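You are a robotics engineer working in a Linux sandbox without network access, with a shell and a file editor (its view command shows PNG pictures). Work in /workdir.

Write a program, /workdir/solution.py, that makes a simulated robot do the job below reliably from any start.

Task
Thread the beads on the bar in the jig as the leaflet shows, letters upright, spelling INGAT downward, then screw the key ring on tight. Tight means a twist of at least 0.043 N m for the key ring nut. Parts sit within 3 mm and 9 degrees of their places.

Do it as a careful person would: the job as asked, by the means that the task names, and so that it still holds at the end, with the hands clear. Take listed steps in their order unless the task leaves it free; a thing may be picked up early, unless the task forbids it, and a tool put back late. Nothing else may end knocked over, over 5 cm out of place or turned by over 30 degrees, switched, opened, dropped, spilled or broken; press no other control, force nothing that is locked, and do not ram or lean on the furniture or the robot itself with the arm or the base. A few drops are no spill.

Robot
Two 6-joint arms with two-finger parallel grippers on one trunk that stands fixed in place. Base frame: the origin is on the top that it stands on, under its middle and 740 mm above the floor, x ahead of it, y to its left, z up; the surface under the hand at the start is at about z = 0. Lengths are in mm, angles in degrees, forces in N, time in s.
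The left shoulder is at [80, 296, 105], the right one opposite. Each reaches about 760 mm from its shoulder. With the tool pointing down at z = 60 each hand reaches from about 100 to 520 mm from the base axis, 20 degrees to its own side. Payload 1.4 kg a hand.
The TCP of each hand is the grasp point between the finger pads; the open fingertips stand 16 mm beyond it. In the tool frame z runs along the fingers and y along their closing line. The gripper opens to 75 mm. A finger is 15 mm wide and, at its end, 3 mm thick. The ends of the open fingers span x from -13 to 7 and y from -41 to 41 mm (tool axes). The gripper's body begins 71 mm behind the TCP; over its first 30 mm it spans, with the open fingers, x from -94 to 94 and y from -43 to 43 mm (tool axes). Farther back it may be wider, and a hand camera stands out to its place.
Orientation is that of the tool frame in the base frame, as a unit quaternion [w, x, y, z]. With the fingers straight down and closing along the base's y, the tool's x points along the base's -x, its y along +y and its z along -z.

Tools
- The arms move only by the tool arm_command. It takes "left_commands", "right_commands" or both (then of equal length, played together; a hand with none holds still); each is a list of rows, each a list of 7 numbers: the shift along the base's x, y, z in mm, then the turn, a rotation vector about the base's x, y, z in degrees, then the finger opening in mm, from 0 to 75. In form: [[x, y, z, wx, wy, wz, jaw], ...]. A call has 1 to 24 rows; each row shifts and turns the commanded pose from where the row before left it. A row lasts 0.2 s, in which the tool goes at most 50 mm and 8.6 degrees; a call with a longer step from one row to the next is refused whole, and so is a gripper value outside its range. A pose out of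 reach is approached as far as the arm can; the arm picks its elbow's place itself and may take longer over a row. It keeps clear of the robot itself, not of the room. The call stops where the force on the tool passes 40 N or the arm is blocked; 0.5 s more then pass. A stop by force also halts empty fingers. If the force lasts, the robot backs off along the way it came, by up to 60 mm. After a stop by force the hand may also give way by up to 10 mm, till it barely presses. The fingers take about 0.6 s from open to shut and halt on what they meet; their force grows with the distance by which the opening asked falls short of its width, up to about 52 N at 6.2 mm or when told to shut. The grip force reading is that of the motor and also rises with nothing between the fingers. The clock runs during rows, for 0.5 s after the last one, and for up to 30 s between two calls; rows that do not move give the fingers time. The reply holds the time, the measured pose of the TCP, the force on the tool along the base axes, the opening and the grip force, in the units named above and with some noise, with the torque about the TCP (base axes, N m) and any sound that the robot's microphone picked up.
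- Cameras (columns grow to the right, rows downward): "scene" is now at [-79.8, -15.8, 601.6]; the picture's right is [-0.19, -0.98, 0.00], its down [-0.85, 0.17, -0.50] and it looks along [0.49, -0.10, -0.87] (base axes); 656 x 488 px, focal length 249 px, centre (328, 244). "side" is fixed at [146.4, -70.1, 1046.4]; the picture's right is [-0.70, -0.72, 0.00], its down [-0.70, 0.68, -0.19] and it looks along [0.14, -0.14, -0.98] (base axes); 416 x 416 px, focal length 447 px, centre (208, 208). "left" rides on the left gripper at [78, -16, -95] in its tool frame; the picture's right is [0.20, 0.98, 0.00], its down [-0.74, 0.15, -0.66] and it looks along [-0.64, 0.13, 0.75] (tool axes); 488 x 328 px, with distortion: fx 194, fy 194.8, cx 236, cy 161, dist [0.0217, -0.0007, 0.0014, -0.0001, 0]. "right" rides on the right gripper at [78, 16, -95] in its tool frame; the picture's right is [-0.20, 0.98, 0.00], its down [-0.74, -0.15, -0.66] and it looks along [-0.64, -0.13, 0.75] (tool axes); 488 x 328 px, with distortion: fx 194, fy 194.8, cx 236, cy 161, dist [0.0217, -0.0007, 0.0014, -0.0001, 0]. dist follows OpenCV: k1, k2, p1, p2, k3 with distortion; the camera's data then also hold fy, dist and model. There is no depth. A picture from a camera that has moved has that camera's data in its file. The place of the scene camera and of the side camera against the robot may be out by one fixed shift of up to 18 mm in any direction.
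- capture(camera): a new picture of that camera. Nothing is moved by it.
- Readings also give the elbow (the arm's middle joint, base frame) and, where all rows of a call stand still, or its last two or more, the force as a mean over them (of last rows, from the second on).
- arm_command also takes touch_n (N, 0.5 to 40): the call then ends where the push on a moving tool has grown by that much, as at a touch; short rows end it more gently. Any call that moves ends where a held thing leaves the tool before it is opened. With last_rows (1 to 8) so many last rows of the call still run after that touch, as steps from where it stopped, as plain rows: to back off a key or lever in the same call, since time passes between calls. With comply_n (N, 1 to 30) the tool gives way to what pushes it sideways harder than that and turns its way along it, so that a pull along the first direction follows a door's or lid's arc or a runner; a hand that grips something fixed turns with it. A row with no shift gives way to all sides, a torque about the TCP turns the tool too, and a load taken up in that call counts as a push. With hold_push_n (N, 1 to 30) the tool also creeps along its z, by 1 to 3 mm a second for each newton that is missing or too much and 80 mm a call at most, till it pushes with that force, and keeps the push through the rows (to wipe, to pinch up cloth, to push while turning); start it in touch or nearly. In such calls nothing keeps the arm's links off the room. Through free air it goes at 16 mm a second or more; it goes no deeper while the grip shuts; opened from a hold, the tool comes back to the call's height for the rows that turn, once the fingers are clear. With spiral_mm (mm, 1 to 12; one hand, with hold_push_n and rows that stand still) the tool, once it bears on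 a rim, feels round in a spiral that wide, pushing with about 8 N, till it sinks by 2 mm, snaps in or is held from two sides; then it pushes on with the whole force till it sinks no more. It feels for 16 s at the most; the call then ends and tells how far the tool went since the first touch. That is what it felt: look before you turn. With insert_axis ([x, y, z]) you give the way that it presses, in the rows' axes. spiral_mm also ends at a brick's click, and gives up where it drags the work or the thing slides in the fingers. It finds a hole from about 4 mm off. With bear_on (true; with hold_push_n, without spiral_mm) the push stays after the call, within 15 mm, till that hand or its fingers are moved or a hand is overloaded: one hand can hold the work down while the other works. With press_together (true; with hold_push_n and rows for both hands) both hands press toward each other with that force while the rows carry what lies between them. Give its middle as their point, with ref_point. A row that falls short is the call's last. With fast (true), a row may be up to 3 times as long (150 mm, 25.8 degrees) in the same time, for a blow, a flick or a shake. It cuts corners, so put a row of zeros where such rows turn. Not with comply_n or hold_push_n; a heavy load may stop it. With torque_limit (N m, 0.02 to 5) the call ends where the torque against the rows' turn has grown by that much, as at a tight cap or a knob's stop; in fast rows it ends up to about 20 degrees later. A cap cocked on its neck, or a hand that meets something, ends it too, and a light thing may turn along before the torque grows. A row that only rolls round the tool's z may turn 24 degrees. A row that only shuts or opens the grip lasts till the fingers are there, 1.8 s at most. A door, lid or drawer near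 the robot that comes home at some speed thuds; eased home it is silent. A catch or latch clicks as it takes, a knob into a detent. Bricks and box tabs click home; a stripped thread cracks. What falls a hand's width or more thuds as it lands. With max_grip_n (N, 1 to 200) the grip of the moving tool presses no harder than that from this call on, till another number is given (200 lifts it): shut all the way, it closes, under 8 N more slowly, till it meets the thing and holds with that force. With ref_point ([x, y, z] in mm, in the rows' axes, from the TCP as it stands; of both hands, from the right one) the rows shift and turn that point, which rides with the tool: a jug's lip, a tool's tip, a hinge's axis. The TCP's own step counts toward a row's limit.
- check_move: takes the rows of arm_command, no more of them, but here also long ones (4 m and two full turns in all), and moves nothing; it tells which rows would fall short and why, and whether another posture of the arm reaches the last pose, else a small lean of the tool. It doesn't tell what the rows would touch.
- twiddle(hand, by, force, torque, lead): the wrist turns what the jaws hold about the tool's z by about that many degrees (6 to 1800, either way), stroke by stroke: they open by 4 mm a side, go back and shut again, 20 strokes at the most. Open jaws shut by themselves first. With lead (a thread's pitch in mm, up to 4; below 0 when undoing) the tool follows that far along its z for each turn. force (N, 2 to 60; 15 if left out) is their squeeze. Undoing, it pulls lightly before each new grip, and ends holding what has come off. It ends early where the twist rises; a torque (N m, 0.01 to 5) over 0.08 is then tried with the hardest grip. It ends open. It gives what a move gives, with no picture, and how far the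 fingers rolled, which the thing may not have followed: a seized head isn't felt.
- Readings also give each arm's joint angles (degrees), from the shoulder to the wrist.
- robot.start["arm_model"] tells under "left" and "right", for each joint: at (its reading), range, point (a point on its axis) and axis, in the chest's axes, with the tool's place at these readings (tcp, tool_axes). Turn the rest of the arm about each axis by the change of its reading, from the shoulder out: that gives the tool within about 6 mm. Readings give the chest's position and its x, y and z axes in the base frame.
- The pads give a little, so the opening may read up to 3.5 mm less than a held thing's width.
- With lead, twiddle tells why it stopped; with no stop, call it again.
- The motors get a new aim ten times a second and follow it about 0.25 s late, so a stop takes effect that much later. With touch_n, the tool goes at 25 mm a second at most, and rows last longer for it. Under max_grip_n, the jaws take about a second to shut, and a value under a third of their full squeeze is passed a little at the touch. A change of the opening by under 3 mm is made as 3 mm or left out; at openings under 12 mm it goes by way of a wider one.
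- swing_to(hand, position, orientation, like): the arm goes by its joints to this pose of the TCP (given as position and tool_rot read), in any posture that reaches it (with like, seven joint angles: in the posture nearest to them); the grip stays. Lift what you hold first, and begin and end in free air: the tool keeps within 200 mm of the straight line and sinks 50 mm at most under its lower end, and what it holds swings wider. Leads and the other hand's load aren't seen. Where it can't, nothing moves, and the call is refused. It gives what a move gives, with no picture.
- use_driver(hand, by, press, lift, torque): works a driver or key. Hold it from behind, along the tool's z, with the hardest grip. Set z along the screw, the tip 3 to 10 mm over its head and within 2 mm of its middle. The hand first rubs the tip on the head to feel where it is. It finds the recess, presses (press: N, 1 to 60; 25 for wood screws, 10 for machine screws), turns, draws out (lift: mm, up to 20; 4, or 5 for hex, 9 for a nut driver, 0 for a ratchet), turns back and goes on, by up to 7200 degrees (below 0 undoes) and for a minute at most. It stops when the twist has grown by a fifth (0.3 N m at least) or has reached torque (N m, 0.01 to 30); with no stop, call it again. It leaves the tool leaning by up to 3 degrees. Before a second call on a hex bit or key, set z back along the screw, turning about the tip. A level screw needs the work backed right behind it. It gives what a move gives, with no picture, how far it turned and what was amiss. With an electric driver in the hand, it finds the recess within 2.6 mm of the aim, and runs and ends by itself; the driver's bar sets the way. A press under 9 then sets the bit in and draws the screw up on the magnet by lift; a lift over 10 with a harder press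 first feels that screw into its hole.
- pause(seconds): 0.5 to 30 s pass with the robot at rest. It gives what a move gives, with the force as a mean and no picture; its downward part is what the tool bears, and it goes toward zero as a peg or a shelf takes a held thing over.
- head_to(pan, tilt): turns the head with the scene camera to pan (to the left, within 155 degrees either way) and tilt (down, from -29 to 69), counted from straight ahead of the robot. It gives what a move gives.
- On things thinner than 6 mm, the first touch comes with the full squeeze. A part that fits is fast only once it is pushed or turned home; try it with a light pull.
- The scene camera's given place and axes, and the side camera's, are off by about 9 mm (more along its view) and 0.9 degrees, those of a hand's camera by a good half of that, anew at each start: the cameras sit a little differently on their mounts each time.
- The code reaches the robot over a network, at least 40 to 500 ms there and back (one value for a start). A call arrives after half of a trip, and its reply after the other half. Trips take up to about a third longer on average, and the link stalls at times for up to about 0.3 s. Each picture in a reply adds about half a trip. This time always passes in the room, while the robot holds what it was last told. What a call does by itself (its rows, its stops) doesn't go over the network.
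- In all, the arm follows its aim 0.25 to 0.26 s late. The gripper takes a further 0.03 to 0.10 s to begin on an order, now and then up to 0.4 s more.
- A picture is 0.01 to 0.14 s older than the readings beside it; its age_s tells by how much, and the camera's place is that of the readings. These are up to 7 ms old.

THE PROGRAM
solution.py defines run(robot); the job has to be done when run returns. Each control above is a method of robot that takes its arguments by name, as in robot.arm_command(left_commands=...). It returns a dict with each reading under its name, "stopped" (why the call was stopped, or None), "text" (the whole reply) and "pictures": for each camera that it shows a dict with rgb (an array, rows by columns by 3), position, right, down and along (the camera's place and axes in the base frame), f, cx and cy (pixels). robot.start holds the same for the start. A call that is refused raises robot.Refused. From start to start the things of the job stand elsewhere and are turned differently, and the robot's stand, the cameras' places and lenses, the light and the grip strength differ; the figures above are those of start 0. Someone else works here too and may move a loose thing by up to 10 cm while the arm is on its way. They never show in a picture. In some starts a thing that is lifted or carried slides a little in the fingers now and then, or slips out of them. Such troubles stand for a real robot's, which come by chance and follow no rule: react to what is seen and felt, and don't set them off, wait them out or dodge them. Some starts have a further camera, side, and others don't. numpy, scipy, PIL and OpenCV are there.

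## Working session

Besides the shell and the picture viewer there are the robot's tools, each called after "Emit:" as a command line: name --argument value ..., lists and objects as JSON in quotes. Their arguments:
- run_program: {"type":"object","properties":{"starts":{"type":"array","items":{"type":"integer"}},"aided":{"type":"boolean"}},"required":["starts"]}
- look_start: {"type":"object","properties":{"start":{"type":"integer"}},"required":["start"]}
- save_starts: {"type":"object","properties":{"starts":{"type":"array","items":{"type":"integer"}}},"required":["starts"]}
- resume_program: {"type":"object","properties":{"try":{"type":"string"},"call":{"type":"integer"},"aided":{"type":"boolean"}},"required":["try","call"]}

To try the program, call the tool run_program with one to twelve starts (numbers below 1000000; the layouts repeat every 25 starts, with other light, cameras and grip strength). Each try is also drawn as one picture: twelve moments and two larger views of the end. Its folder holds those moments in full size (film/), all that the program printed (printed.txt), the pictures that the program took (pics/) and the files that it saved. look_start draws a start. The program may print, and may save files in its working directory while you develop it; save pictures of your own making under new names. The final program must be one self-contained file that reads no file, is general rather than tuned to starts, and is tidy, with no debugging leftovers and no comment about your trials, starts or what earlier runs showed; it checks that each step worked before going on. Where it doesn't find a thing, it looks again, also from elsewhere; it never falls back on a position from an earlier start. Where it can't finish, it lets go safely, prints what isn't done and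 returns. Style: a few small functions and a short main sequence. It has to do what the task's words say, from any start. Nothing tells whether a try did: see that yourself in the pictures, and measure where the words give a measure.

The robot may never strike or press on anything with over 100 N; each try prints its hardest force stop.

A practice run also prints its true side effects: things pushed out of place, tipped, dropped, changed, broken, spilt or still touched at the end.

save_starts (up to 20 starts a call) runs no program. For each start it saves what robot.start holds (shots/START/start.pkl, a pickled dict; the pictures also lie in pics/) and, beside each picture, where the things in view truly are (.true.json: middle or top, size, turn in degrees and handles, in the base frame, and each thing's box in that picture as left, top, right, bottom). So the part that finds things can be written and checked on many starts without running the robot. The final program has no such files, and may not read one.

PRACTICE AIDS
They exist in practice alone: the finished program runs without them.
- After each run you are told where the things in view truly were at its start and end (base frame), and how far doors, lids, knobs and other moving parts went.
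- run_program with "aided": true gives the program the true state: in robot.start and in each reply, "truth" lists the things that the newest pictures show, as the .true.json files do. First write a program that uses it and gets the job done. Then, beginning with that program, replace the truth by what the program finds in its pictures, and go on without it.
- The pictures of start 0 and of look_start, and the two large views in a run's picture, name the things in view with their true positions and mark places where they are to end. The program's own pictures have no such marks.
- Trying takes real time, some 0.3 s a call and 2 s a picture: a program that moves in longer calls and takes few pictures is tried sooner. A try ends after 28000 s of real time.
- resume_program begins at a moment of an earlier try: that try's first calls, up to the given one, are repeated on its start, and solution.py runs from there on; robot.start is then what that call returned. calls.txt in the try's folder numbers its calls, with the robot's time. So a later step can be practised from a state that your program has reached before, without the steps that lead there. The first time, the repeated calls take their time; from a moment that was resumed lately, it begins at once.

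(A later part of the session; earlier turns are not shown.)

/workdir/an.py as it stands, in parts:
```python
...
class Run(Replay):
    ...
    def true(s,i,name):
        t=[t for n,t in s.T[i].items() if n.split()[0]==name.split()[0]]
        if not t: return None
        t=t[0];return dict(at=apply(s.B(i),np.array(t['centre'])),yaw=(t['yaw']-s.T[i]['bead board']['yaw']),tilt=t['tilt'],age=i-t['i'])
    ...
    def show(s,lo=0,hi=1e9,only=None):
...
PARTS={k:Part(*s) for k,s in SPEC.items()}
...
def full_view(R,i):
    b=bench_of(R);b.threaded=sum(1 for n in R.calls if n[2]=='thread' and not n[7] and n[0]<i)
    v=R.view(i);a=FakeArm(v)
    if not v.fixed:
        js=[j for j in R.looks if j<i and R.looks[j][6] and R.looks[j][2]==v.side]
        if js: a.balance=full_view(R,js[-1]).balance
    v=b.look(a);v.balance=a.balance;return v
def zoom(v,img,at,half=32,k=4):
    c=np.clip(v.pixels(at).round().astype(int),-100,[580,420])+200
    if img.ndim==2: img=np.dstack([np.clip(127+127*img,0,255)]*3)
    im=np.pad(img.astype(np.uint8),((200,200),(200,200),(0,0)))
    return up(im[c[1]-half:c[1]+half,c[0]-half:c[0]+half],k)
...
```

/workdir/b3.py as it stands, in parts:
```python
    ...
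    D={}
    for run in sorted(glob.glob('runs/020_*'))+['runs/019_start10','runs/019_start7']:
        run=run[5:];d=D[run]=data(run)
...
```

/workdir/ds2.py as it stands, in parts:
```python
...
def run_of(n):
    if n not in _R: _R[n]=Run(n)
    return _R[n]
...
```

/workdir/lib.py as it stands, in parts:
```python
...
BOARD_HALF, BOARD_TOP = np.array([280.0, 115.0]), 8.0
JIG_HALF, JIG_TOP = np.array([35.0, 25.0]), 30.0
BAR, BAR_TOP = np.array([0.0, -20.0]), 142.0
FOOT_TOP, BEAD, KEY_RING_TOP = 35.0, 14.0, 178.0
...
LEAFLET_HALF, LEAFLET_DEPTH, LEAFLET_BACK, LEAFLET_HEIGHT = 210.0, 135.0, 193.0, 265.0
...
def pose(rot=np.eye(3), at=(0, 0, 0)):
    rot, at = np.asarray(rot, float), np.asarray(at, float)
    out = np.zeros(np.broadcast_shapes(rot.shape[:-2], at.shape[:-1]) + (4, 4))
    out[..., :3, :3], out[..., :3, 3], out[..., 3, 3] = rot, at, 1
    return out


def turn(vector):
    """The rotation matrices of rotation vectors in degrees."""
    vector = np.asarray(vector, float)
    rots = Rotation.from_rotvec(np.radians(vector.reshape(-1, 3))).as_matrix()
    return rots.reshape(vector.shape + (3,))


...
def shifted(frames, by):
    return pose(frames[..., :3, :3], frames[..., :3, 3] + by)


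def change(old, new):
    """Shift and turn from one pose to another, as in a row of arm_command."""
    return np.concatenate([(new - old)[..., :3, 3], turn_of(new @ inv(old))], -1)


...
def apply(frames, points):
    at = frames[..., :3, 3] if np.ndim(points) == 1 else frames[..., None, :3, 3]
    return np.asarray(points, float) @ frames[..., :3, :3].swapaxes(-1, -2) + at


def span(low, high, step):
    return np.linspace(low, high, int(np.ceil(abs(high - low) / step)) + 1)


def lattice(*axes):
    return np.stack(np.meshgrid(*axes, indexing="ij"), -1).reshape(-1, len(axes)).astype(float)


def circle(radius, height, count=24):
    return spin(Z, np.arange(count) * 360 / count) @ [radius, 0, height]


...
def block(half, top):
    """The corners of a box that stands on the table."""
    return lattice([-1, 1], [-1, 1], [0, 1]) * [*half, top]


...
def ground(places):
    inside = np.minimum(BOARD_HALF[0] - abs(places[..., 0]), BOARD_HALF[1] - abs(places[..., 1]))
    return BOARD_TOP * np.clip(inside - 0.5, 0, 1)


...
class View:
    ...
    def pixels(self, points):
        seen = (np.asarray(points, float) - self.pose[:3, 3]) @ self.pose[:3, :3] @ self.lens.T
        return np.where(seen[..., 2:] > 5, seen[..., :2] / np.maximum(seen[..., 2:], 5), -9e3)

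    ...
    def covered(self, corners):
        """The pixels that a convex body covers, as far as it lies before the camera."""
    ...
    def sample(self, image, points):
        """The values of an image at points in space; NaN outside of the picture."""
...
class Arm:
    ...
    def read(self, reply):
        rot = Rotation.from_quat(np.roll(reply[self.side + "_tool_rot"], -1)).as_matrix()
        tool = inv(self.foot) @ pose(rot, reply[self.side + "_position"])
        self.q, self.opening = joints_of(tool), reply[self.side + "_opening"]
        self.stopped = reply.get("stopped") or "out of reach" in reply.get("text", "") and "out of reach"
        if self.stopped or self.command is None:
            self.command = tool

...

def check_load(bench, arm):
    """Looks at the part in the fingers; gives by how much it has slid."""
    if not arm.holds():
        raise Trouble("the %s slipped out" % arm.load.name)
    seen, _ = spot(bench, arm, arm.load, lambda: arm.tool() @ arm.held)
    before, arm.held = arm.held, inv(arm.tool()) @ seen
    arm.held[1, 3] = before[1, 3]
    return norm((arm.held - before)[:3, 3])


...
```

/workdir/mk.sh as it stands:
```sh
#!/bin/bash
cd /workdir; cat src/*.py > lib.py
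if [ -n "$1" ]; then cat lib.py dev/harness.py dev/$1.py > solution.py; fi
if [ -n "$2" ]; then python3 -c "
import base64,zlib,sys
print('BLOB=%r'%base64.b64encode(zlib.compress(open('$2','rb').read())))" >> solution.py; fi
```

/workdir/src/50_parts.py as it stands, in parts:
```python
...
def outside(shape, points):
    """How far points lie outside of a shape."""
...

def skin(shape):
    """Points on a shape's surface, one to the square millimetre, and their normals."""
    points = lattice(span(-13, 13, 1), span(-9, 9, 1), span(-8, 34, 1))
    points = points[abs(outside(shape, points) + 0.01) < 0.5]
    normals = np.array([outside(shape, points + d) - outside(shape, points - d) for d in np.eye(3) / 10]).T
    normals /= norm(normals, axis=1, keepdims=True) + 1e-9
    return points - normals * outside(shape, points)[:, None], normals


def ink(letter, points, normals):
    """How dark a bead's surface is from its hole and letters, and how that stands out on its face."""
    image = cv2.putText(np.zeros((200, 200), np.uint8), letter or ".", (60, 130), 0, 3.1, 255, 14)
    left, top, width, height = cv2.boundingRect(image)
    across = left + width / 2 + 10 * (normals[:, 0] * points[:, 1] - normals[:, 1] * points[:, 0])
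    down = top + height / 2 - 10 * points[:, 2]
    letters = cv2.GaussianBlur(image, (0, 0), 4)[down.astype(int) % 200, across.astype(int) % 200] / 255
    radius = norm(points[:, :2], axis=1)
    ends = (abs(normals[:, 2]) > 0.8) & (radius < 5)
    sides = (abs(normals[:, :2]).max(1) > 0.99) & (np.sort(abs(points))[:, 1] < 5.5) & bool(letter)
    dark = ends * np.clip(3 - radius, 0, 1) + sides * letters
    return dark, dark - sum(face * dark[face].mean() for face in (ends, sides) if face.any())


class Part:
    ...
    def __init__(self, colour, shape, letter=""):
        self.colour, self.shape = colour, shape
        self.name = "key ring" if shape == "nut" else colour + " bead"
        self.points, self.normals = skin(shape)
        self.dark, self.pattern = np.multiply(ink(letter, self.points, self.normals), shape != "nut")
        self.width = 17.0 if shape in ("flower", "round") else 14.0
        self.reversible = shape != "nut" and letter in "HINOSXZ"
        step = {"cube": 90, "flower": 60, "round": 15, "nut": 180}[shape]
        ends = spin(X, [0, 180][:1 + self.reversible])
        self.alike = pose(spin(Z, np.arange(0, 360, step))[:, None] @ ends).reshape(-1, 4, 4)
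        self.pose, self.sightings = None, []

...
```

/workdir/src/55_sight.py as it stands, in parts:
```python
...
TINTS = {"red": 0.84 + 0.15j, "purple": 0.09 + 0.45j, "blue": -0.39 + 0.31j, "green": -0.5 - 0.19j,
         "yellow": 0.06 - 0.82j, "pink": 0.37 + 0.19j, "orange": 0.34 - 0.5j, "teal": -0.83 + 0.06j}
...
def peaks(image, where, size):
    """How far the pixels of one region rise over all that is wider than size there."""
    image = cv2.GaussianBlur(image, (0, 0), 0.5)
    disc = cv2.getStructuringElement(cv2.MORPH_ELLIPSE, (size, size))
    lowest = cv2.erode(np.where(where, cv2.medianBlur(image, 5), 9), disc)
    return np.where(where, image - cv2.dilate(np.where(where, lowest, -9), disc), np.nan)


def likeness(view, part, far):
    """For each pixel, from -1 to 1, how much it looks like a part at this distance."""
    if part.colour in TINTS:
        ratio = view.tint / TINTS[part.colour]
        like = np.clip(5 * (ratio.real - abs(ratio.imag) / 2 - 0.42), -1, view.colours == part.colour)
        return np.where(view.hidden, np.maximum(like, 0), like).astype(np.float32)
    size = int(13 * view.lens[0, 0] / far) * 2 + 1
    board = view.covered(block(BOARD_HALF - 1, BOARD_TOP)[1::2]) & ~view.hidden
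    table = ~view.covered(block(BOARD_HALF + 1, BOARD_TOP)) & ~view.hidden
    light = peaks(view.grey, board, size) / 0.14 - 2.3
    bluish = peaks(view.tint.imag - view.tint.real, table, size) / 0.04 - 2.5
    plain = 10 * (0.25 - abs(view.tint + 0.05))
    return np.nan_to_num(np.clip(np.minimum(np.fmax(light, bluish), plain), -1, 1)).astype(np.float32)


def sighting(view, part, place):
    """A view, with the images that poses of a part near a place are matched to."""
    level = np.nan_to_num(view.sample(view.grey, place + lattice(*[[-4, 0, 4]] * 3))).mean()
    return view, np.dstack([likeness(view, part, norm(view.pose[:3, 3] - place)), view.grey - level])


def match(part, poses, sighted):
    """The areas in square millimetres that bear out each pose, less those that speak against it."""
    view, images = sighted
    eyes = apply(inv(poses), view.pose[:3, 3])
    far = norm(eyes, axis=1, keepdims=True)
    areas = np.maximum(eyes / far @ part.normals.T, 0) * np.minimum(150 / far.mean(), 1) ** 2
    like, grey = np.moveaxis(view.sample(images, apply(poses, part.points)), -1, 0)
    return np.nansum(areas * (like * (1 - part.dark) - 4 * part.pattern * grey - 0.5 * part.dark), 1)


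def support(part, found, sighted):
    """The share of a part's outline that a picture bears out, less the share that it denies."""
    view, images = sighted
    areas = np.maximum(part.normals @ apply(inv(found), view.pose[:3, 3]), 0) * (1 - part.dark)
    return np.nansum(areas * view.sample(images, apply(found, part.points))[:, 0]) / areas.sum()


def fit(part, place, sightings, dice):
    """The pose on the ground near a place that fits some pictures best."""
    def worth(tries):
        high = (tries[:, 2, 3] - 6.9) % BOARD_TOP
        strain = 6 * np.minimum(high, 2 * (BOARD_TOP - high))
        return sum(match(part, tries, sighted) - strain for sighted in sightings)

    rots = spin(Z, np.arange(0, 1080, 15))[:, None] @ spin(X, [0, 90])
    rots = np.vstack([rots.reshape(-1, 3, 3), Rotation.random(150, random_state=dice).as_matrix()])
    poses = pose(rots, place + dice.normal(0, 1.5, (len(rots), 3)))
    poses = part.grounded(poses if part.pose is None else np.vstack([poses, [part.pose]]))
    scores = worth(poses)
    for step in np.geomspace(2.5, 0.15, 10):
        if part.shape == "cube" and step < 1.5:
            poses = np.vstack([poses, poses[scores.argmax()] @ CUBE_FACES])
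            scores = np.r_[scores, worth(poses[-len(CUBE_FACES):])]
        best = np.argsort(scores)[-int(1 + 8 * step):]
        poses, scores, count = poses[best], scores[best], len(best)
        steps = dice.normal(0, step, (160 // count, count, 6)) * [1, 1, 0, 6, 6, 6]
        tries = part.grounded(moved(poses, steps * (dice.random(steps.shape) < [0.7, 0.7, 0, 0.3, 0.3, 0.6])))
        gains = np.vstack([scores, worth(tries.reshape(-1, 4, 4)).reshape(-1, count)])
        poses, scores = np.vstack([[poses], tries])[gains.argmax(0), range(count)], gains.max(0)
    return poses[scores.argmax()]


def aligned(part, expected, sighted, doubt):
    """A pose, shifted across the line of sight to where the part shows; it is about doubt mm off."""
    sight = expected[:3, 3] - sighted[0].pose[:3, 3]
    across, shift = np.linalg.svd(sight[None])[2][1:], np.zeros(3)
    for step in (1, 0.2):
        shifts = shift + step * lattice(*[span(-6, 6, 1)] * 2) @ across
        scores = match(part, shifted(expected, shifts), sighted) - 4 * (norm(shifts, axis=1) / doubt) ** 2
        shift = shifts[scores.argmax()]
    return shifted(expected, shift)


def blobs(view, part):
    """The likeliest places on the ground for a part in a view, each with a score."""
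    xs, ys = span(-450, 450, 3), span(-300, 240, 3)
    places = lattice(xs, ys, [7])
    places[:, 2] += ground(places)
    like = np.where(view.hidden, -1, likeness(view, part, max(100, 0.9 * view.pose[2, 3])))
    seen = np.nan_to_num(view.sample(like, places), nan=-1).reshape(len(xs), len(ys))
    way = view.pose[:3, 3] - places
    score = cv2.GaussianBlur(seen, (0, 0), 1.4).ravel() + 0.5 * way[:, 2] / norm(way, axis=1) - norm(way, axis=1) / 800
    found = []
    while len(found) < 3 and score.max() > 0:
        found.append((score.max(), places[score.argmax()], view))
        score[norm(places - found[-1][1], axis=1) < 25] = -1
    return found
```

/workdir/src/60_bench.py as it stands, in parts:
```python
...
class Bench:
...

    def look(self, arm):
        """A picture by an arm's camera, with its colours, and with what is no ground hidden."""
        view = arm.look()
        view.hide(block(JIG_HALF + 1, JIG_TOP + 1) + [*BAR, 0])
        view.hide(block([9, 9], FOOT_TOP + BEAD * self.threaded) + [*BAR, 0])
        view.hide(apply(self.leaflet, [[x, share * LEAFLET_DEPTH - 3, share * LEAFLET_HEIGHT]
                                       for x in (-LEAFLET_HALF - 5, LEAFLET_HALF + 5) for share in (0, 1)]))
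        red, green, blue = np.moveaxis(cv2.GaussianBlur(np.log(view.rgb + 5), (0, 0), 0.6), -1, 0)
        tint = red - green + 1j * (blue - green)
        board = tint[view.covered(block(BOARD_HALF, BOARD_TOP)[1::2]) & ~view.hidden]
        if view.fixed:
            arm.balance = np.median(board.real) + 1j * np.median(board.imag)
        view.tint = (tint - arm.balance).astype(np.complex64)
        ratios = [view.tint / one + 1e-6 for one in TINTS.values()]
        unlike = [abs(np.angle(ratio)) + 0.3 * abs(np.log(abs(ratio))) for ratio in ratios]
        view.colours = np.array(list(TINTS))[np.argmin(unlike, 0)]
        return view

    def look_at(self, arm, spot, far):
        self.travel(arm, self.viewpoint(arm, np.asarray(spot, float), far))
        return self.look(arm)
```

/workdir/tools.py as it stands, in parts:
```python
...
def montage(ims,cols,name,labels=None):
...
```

```bash
cd /workdir; python3 - <<'E'
p='src/55_sight.py';s=open(p).read()
i=s.index('def likeness(');j=s.index('def blobs(')
s=s[:i]+'''def likeness(view, part, far):
    """For each pixel, from -1 to 1, how much it looks like a part at this distance."""
    if part.colour in TINTS:
        ratio = view.tint / TINTS[part.colour]
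        like = np.clip(5 * (ratio.real - abs(ratio.imag) / 2 - 0.42), -1, view.colours == part.colour)
        return np.where(view.hidden, np.maximum(like, 0), like).astype(np.float32)
    size = int(13 * view.lens[0, 0] / far) * 2 + 1
    light = peaks(view.grey, view.board, size) / 0.14 - 2.3
    bluish = peaks(view.tint.imag - view.tint.real, view.table, size) / 0.04 - 2.5
    plain = 10 * (0.25 - abs(view.tint + 0.05))
    return np.nan_to_num(np.clip(np.minimum(np.fmax(light, bluish), plain), -1, 1)).astype(np.float32)


def sighting(view, part, place, held=False):
    """A view, with the images that poses of a part near a place are matched to."""
    level = np.nan_to_num(view.sample(view.grey, place + lattice(*[[-4, 0, 4]] * 3))).mean()
    like = likeness(view, part, norm(view.pose[:3, 3] - place)) * (not held or part.colour in TINTS)
    return view, np.dstack([like, view.grey - level])


def shown(part, poses, view):
    """How much of each point of a part shows in its own colour; steel also mirrors the ground."""
    eyes = apply(inv(poses), view.pose[:3, 3])
    eyes /= norm(eyes, axis=1, keepdims=True)
    areas, ups = np.maximum(eyes @ part.normals.T, 0), poses[:, 2, :3]
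    if part.shape != "nut":
        return areas
    mirrored = 2 * areas * (ups @ part.normals.T) - (eyes * ups).sum(1, keepdims=True)
    return areas * np.clip(1 + 1.5 * mirrored, 0.2, 1)


def contrast(part, poses, view):
    """How sharply the outline of a part's body stands out, on average."""
    outward = circle(1, 0) @ np.linalg.svd([poses[0, :3, 3] - view.pose[:3, 3]])[2][::-1]
    body = apply(poses, part.points[part.points[:, 2] < 7.5])
    rim = np.take_along_axis(body, (body @ outward.T).argmax(1)[..., None], 1)
    inner, outer = (view.sample(view.logs, rim + step * outward) for step in (-0.7, 0.7))
    return np.log1p(np.nan_to_num(norm(inner - outer, axis=-1)) / 0.15).mean(1)


def match(part, poses, sighted):
    """The areas in square millimetres that bear out each pose, less those that speak against it."""
    view, images = sighted
    like, grey = np.moveaxis(view.sample(images, apply(poses, part.points)), -1, 0)
    inked = 4 * part.pattern * grey * (1 if part.colour not in TINTS else like > -1) + 0.5 * part.dark
    score = np.nansum(shown(part, poses, view) * (like * (1 - part.dark) - inked), 1)
    if part.colour not in TINTS:
        score += 100 * contrast(part, poses, view)
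    return score * min(150 / norm(poses[0, :3, 3] - view.pose[:3, 3]), 1) ** 2


def support(part, found, sighted):
    """The share of a part's outline that a picture bears out, less the share that it denies."""
    view, images = sighted
    areas = shown(part, found[None], view)[0] * (1 - part.dark)
    return np.nansum(areas * view.sample(images, apply(found, part.points))[:, 0]) / areas.sum()


'''+s[s.index('def fit('):s.index('def aligned(')]+'''def aligned(part, expected, sighted, way, across):
    """The pose in which a part shows between the fingers, where it can slide one way and turn."""
    slides = lattice(span(-9, 9, 0.4), span(-1.6, 1.6, 0.4)) @ [way, across]
    rolls = lattice(span(-80, 80, 4), span(-30, 30, 10)) @ [across, np.cross(across, expected[:3, 2])]
    shift, roll = np.zeros(3), np.zeros(3)
    for _ in range(2):
        tries = shifted(pose(turn(roll) @ expected[:3, :3], expected[:3, 3]), slides)
        shift = slides[(match(part, tries, sighted) - 1.5 * norm(slides, axis=1)).argmax()]
        tries = pose(turn(rolls) @ expected[:3, :3], expected[:3, 3] + shift)
        roll = rolls[(match(part, tries, sighted) - 0.15 * norm(rolls, axis=1)).argmax()]
    return pose(turn(roll) @ expected[:3, :3], expected[:3, 3] + shift)


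'''+s[j:]
s=s.replace("like = np.where(view.hidden, -1, likeness","like = np.where(view.clutter, -1, likeness")
open(p,'w').write(s)
p='src/60_bench.py';s=open(p).read()
i=s.index('    def look(self');j=s.index('    def look_at(')
s=s[:i]+'''    def look(self, arm):
        """A picture by an arm's camera, with its colours, and with where bare board and table show."""
        view = arm.look()
        feet = [one.stand[:2, 3] for one in self.arms]
        things = [block(JIG_HALF + 1, JIG_TOP + 1) + [*BAR, 0],
                  block([9, 9], FOOT_TOP + BEAD * self.threaded) + [*BAR, 0],
                  apply(self.leaflet, [[x, share * LEAFLET_DEPTH - 3, share * LEAFLET_HEIGHT]
                                       for x in (-LEAFLET_HALF - 5, LEAFLET_HALF + 5) for share in (0, 1)])]
        view.clutter = np.any([view.hidden] + [view.covered(thing) for thing in things], 0)
        view.board = view.covered(block(BOARD_HALF - 1, BOARD_TOP)[1::2]) & ~view.clutter
        view.table = ~view.covered(block(BOARD_HALF + 1, BOARD_TOP)) & ~view.clutter
        view.logs = cv2.GaussianBlur(np.log(view.rgb + 5), (0, 0), 0.6)
        red, green, blue = np.moveaxis(view.logs, -1, 0)
        tint = red - green + 1j * (blue - green)
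        if view.fixed:
            arm.balance = np.median(tint[view.board].real) + 1j * np.median(tint[view.board].imag)
        view.tint = (tint - arm.balance).astype(np.complex64)
        ratios = [view.tint / one + 1e-6 for one in TINTS.values()]
        unlike = [abs(np.angle(ratio)) + 0.3 * abs(np.log(abs(ratio))) for ratio in ratios]
        view.colours = np.array(list(TINTS))[np.argmin(unlike, 0)]
        return view

'''+s[j:]
open(p,'w').write(s)
E
./mk.sh; cat > h1.py <<'E'
from ds2 import *
import glob
rng=np.random.default_rng(0);keys=sys.argv[1].split(',');res={};bad=[]
for run in sorted(glob.glob('runs/020_*'))+['runs/019_start10','runs/019_start7']:
    R=run_of(run[5:])
    for n in R.calls:
        if n[2]!='check_load' or n[7]: continue
        i=n[0];a=n[5][1];key=a['load'].split()[0];t=R.true(i,key)
        if key not in keys or t['age']: continue
        p=PARTS[key];T=a['tool'];P=T@a['held'];c=12.6*Z*(key=='key');P=shifted(P,t['at']-apply(P,c))
        tilt=np.degrees(np.arccos(P[2,2]));dt=min(abs(tilt-t['tilt']),abs(180-tilt-t['tilt']) if p.reversible else 999)
        if run[5:8]=='019' and dt>8: continue
        v=full_view(R,i);way=Z-T[2,1]*T[:3,1];way/=norm(way)
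        E=shifted(P,way*rng.uniform(-2,5));s=sighting(v,p,E[:3,3],True);F=aligned(p,E,s,way,T[:3,1]);d=change(P,F)
        r=(d[:3]@way,d[:3]@T[:3,1],norm(d[3:]),dt,support(p,F,s),contrast(p,F[None],v)[0],t['at'][2]);res.setdefault(key,[]).append(r)
        if abs(r[0])>1.8 or abs(r[2]-dt)>14:
            im=zoom(v,255*(v.rgb/255)**.7,P[:3,3],24,3).copy();cc=v.pixels(P[:3,3]).round()
            for Q,col in((P,(0,255,0)),(F,(255,0,0))): cv2.line(im,*[tuple(((v.pixels(apply(Q,z*Z))-cc+24.5)*3).astype(int)) for z in(0,7)],col,1)
            bad.append((im,f'{run[-3:]}:{i} {r[0]:.1f} {r[2]:.0f}/{dt:.0f}'))
for k,r in res.items():
    r=np.array(r);np.set_printoptions(precision=2);print(k,len(r),'slide med/mad',np.median(r[:,0]).round(2),(1.48*np.median(abs(r[:,0]-np.median(r[:,0])))).round(2),'y',r[:,1].mean().round(2),'roll',np.percentile(r[r[:,3]<8,2],[50,90,100]),'supp',np.percentile(r[:,4],[0,10,50]),'contr',np.percentile(r[:,5],[0,10,50]))
print(len(bad))
if bad: montage([b[0] for b in bad[:50]],10,'m',[b[1] for b in bad[:50]])
E
time python3 h1.py red,purple,blue,green,yellow,pink,white,key
```

```text
red 48 slide med/mad -1.59 0.69 y 0.13 roll [ 4.   19.66 29.73] supp [0.77 0.84 0.89] contr [1.21 1.35 1.54]
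purple 63 slide med/mad -0.74 0.99 y 0.5 roll [0. 4. 4.] supp [0.56 0.72 0.83] contr [0.92 1.21 1.43]
blue 38 slide med/mad -0.64 0.68 y 0.38 roll [0. 4. 4.] supp [0.71 0.78 0.86] contr [1.12 1.26 1.51]
green 41 slide med/mad -0.53 0.63 y 0.25 roll [0. 4. 8.] supp [0.51 0.8  0.88] contr [0.79 1.28 1.41]
yellow 27 slide med/mad -0.83 0.59 y 0.28 roll [4. 4. 8.] supp [0.71 0.77 0.84] contr [1.02 1.22 1.42]
pink 27 slide med/mad -0.75 0.51 y 0.34 roll [ 0.   9.6 24. ] supp [0.64 0.7  0.79] contr [0.95 1.   1.28]
white 30 slide med/mad -0.43 0.82 y 0.39 roll [ 4.   12.   12.81] supp [0. 0. 0.] contr [0.   1.3  1.52]
key 32 slide med/mad 0.17 2.22 y 0.27 roll [12.81 40.71 56.89] supp [0. 0. 0.] contr [1.08 1.24 1.5 ]
68
real	1m2.786s
user	1m39.347s
sys	0m4.592s
```

View /workdir/tmp/m.png

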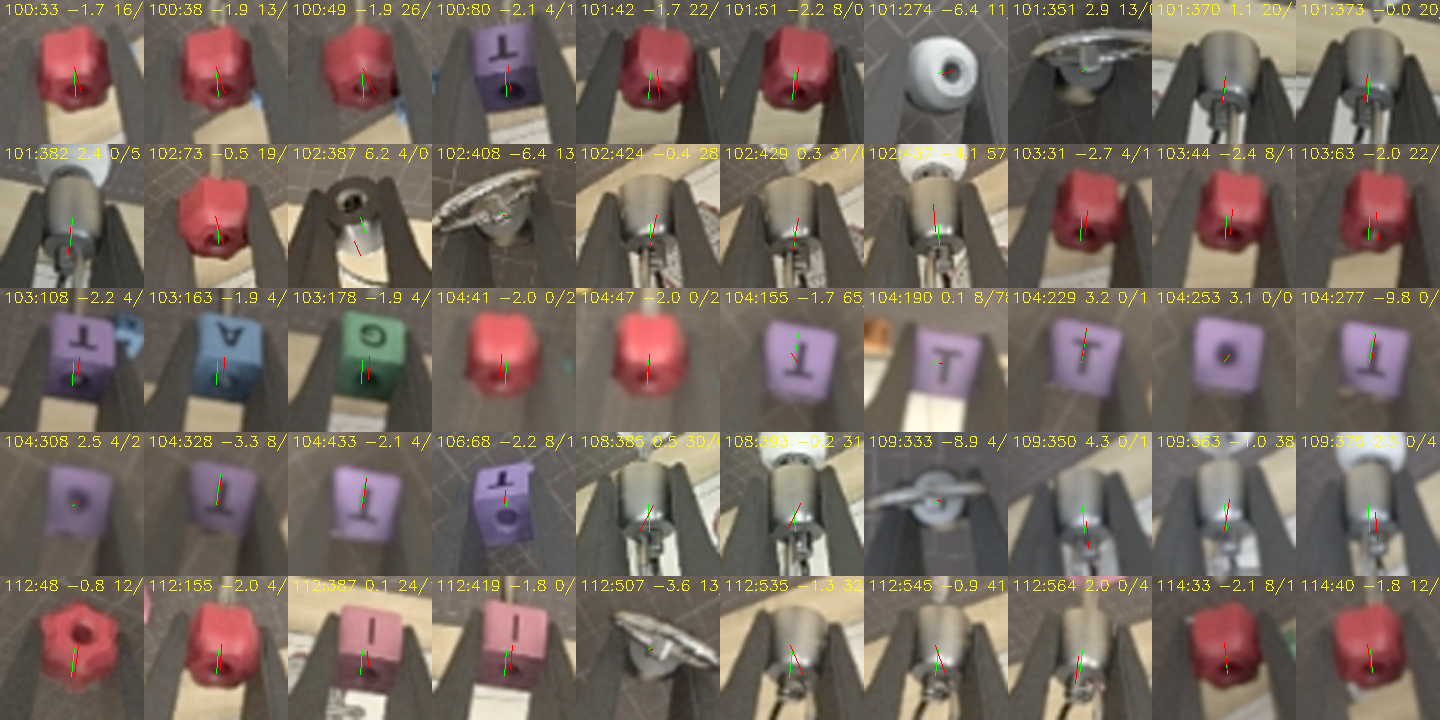

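```bash
cd /workdir; cat > h2.py <<'E'
from ds2 import *
ims=[]
for spec in sys.argv[1:]:
    run,i=spec.split(':');i=int(i);R=run_of('020_start'+run)
    n=[n for n in R.calls if n[2]=='check_load' and n[0]==i][0];a=n[5][1];key=a['load'].split()[0];t=R.true(i,key)
    p=PARTS[key];T=a['tool'];P=T@a['held'];c=12.6*Z*(key=='key');P=shifted(P,t['at']-apply(P,c));v=full_view(R,i);k=7
    cc=v.pixels(P[:3,3]).round();like=likeness(v,p,125)
    for img in(255*(v.rgb/255)**.7,like):
        im=zoom(v,img,P[:3,3],18,k).copy()
        pts=apply(P,p.points[p.points[:,2]<7.5]);px=((v.pixels(pts)-cc+18.5)*k).astype(np.int32)
        cv2.polylines(im,[cv2.convexHull(px)],True,(0,255,0),1)
        cv2.polylines(im,[((v.pixels(apply(P,circle(2.5,7)))-cc+18.5)*k).astype(np.int32)],True,(0,255,255),1)
        ims.append(im)
montage(ims,6,'m')
E
python3 h2.py 100:33 101:42 103:31 104:41 114:33 103:108 103:178 112:419 101:302 102:337 101:370 102:424
```

```text
(no output)
```

View /workdir/tmp/m.png

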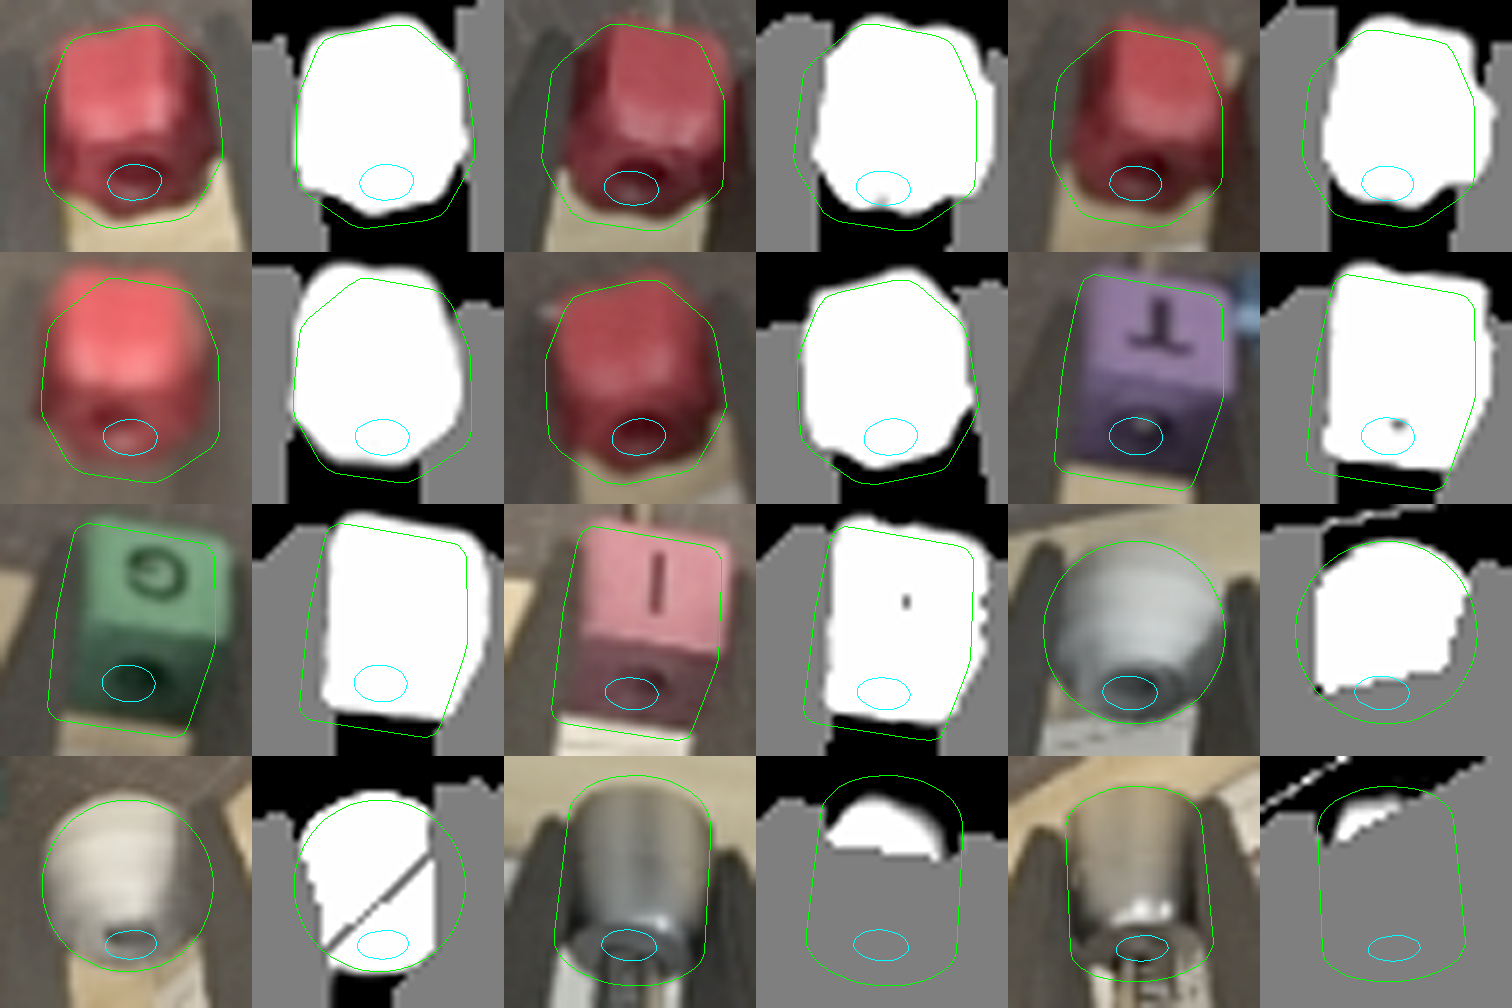

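```bash
cd /workdir; python3 - <<'E'
p='src/55_sight.py';s=open(p).read()
i=s.index('def sighting(');j=s.index('def fit(')
s=s[:i]+'''def sighting(view, part, place, held=False):
    """A view, with the images that poses of a part near a place are matched to."""
    level = np.nan_to_num(view.sample(view.grey, place + lattice(*[[-4, 0, 4]] * 3))).mean()
    like = likeness(view, part, norm(view.pose[:3, 3] - place)) * (not held or part.colour in TINTS)
    slopes = norm(np.gradient(cv2.GaussianBlur(view.rgb, (0, 0), 0.5), axis=(0, 1)), axis=(0, 3))
    return view, np.dstack([like, view.grey - level, np.log(0.5 + slopes / np.exp(level) / K[0])]).astype(np.float32)

K=[0.2,5,0.5,1.2]
def shown(part, poses, view):
    """How much each point of a part shows of its own colour, and how much of an edge."""
    eyes = apply(inv(poses), view.pose[:3, 3])
    eyes /= norm(eyes, axis=1, keepdims=True)
    slant, ups = eyes @ part.normals.T, poses[:, 2, :3]
    areas = np.maximum(slant, 0)
    if part.shape == "nut":
        mirrored = 2 * slant * (ups @ part.normals.T) - (eyes * ups).sum(1, keepdims=True)
        areas *= np.clip(1 + 1.5 * mirrored, 0.2, 1)
    return areas, np.exp(-(slant / part.bends / np.where(slant < 0, K[2], K[3])) ** 2)


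def match(part, poses, sighted):
    """The areas in square millimetres that bear out each pose, less those that speak against it."""
    view, images = sighted
    like, grey, edge = np.moveaxis(view.sample(images, apply(poses, part.points)), -1, 0)
    areas, edges = shown(part, poses, view)
    score = areas * (like * (1 - part.dark) - 4 * part.pattern * grey - 0.5 * part.dark) + K[1] * edges * edge
    return np.nansum(score, 1) * min(150 / norm(poses[0, :3, 3] - view.pose[:3, 3]), 1) ** 2


def support(part, found, sighted):
    """The share of a part's outline that a picture bears out, less the share that it denies."""
    view, images = sighted
    areas = shown(part, found[None], view)[0][0] * (1 - part.dark)
    return np.nansum(areas * view.sample(images, apply(found, part.points))[:, 0]) / areas.sum()


'''+s[j:]
open(p,'w').write(s)
p='src/50_parts.py';s=open(p).read()
i=s.index('def skin(');j=s.index('def ink(')
s=s[:i]+'''def skin(shape):
    """Points on a shape's surface, one to the square millimetre, their normals and curvatures."""
    points = lattice(span(-13, 13, 1), span(-9, 9, 1), span(-8, 34, 1))
    points = points[abs(outside(shape, points) + 0.01) < 0.5]
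    normals = np.array([outside(shape, points + d) - outside(shape, points - d) for d in np.eye(3) / 10]).T
    normals /= norm(normals, axis=1, keepdims=True) + 1e-9
    points = points - normals * outside(shape, points)[:, None]
    bends = sum(outside(shape, points + d) + outside(shape, points - d) - 2 * outside(shape, points)
                for d in np.eye(3) / 2)
    return points, normals, np.clip(4 * bends, 0.001, 0.9)


'''+s[j:]
s=s.replace('self.points, self.normals = skin(shape)','self.points, self.normals, self.bends = skin(shape)')
open(p,'w').write(s)
E
./mk.sh; cat > h3.py <<'E'
from ds2 import *
ims=[];p0=None
for spec in sys.argv[1:]:
    run,i=spec.split(':');i=int(i);R=run_of('020_start'+run)
    n=[n for n in R.calls if n[2]=='check_load' and n[0]==i][0];a=n[5][1];key=a['load'].split()[0];t=R.true(i,key)
    p=PARTS[key];T=a['tool'];P=T@a['held'];c=12.6*Z*(key=='key');P=shifted(P,t['at']-apply(P,c));v=full_view(R,i);k=7
    cc=v.pixels(P[:3,3]).round();s=sighting(v,p,P[:3,3],True);ar,ed=shown(p,P[None],v)
    ims.append(zoom(v,255*(v.rgb/255)**.7,P[:3,3],18,k))
    im=zoom(v,s[1][...,2]/2,P[:3,3],18,k).copy();px=((v.pixels(apply(P,p.points))-cc+18.5)*k).astype(np.int32)
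    for q,w in zip(px,ed[0]):
        if w>0.2: cv2.circle(im,tuple(q),1+int(w>.6),(255,0,0),-1)
    ims.append(im);print(key,ed.sum().round(),end=' ')
montage(ims,6,'m')
E
python3 h3.py 100:33 103:108 101:302 101:370 102:424 109:350
```

```text
red 184.0 purple 144.0 white 163.0 key 428.0 key 424.0 key 427.0 
```

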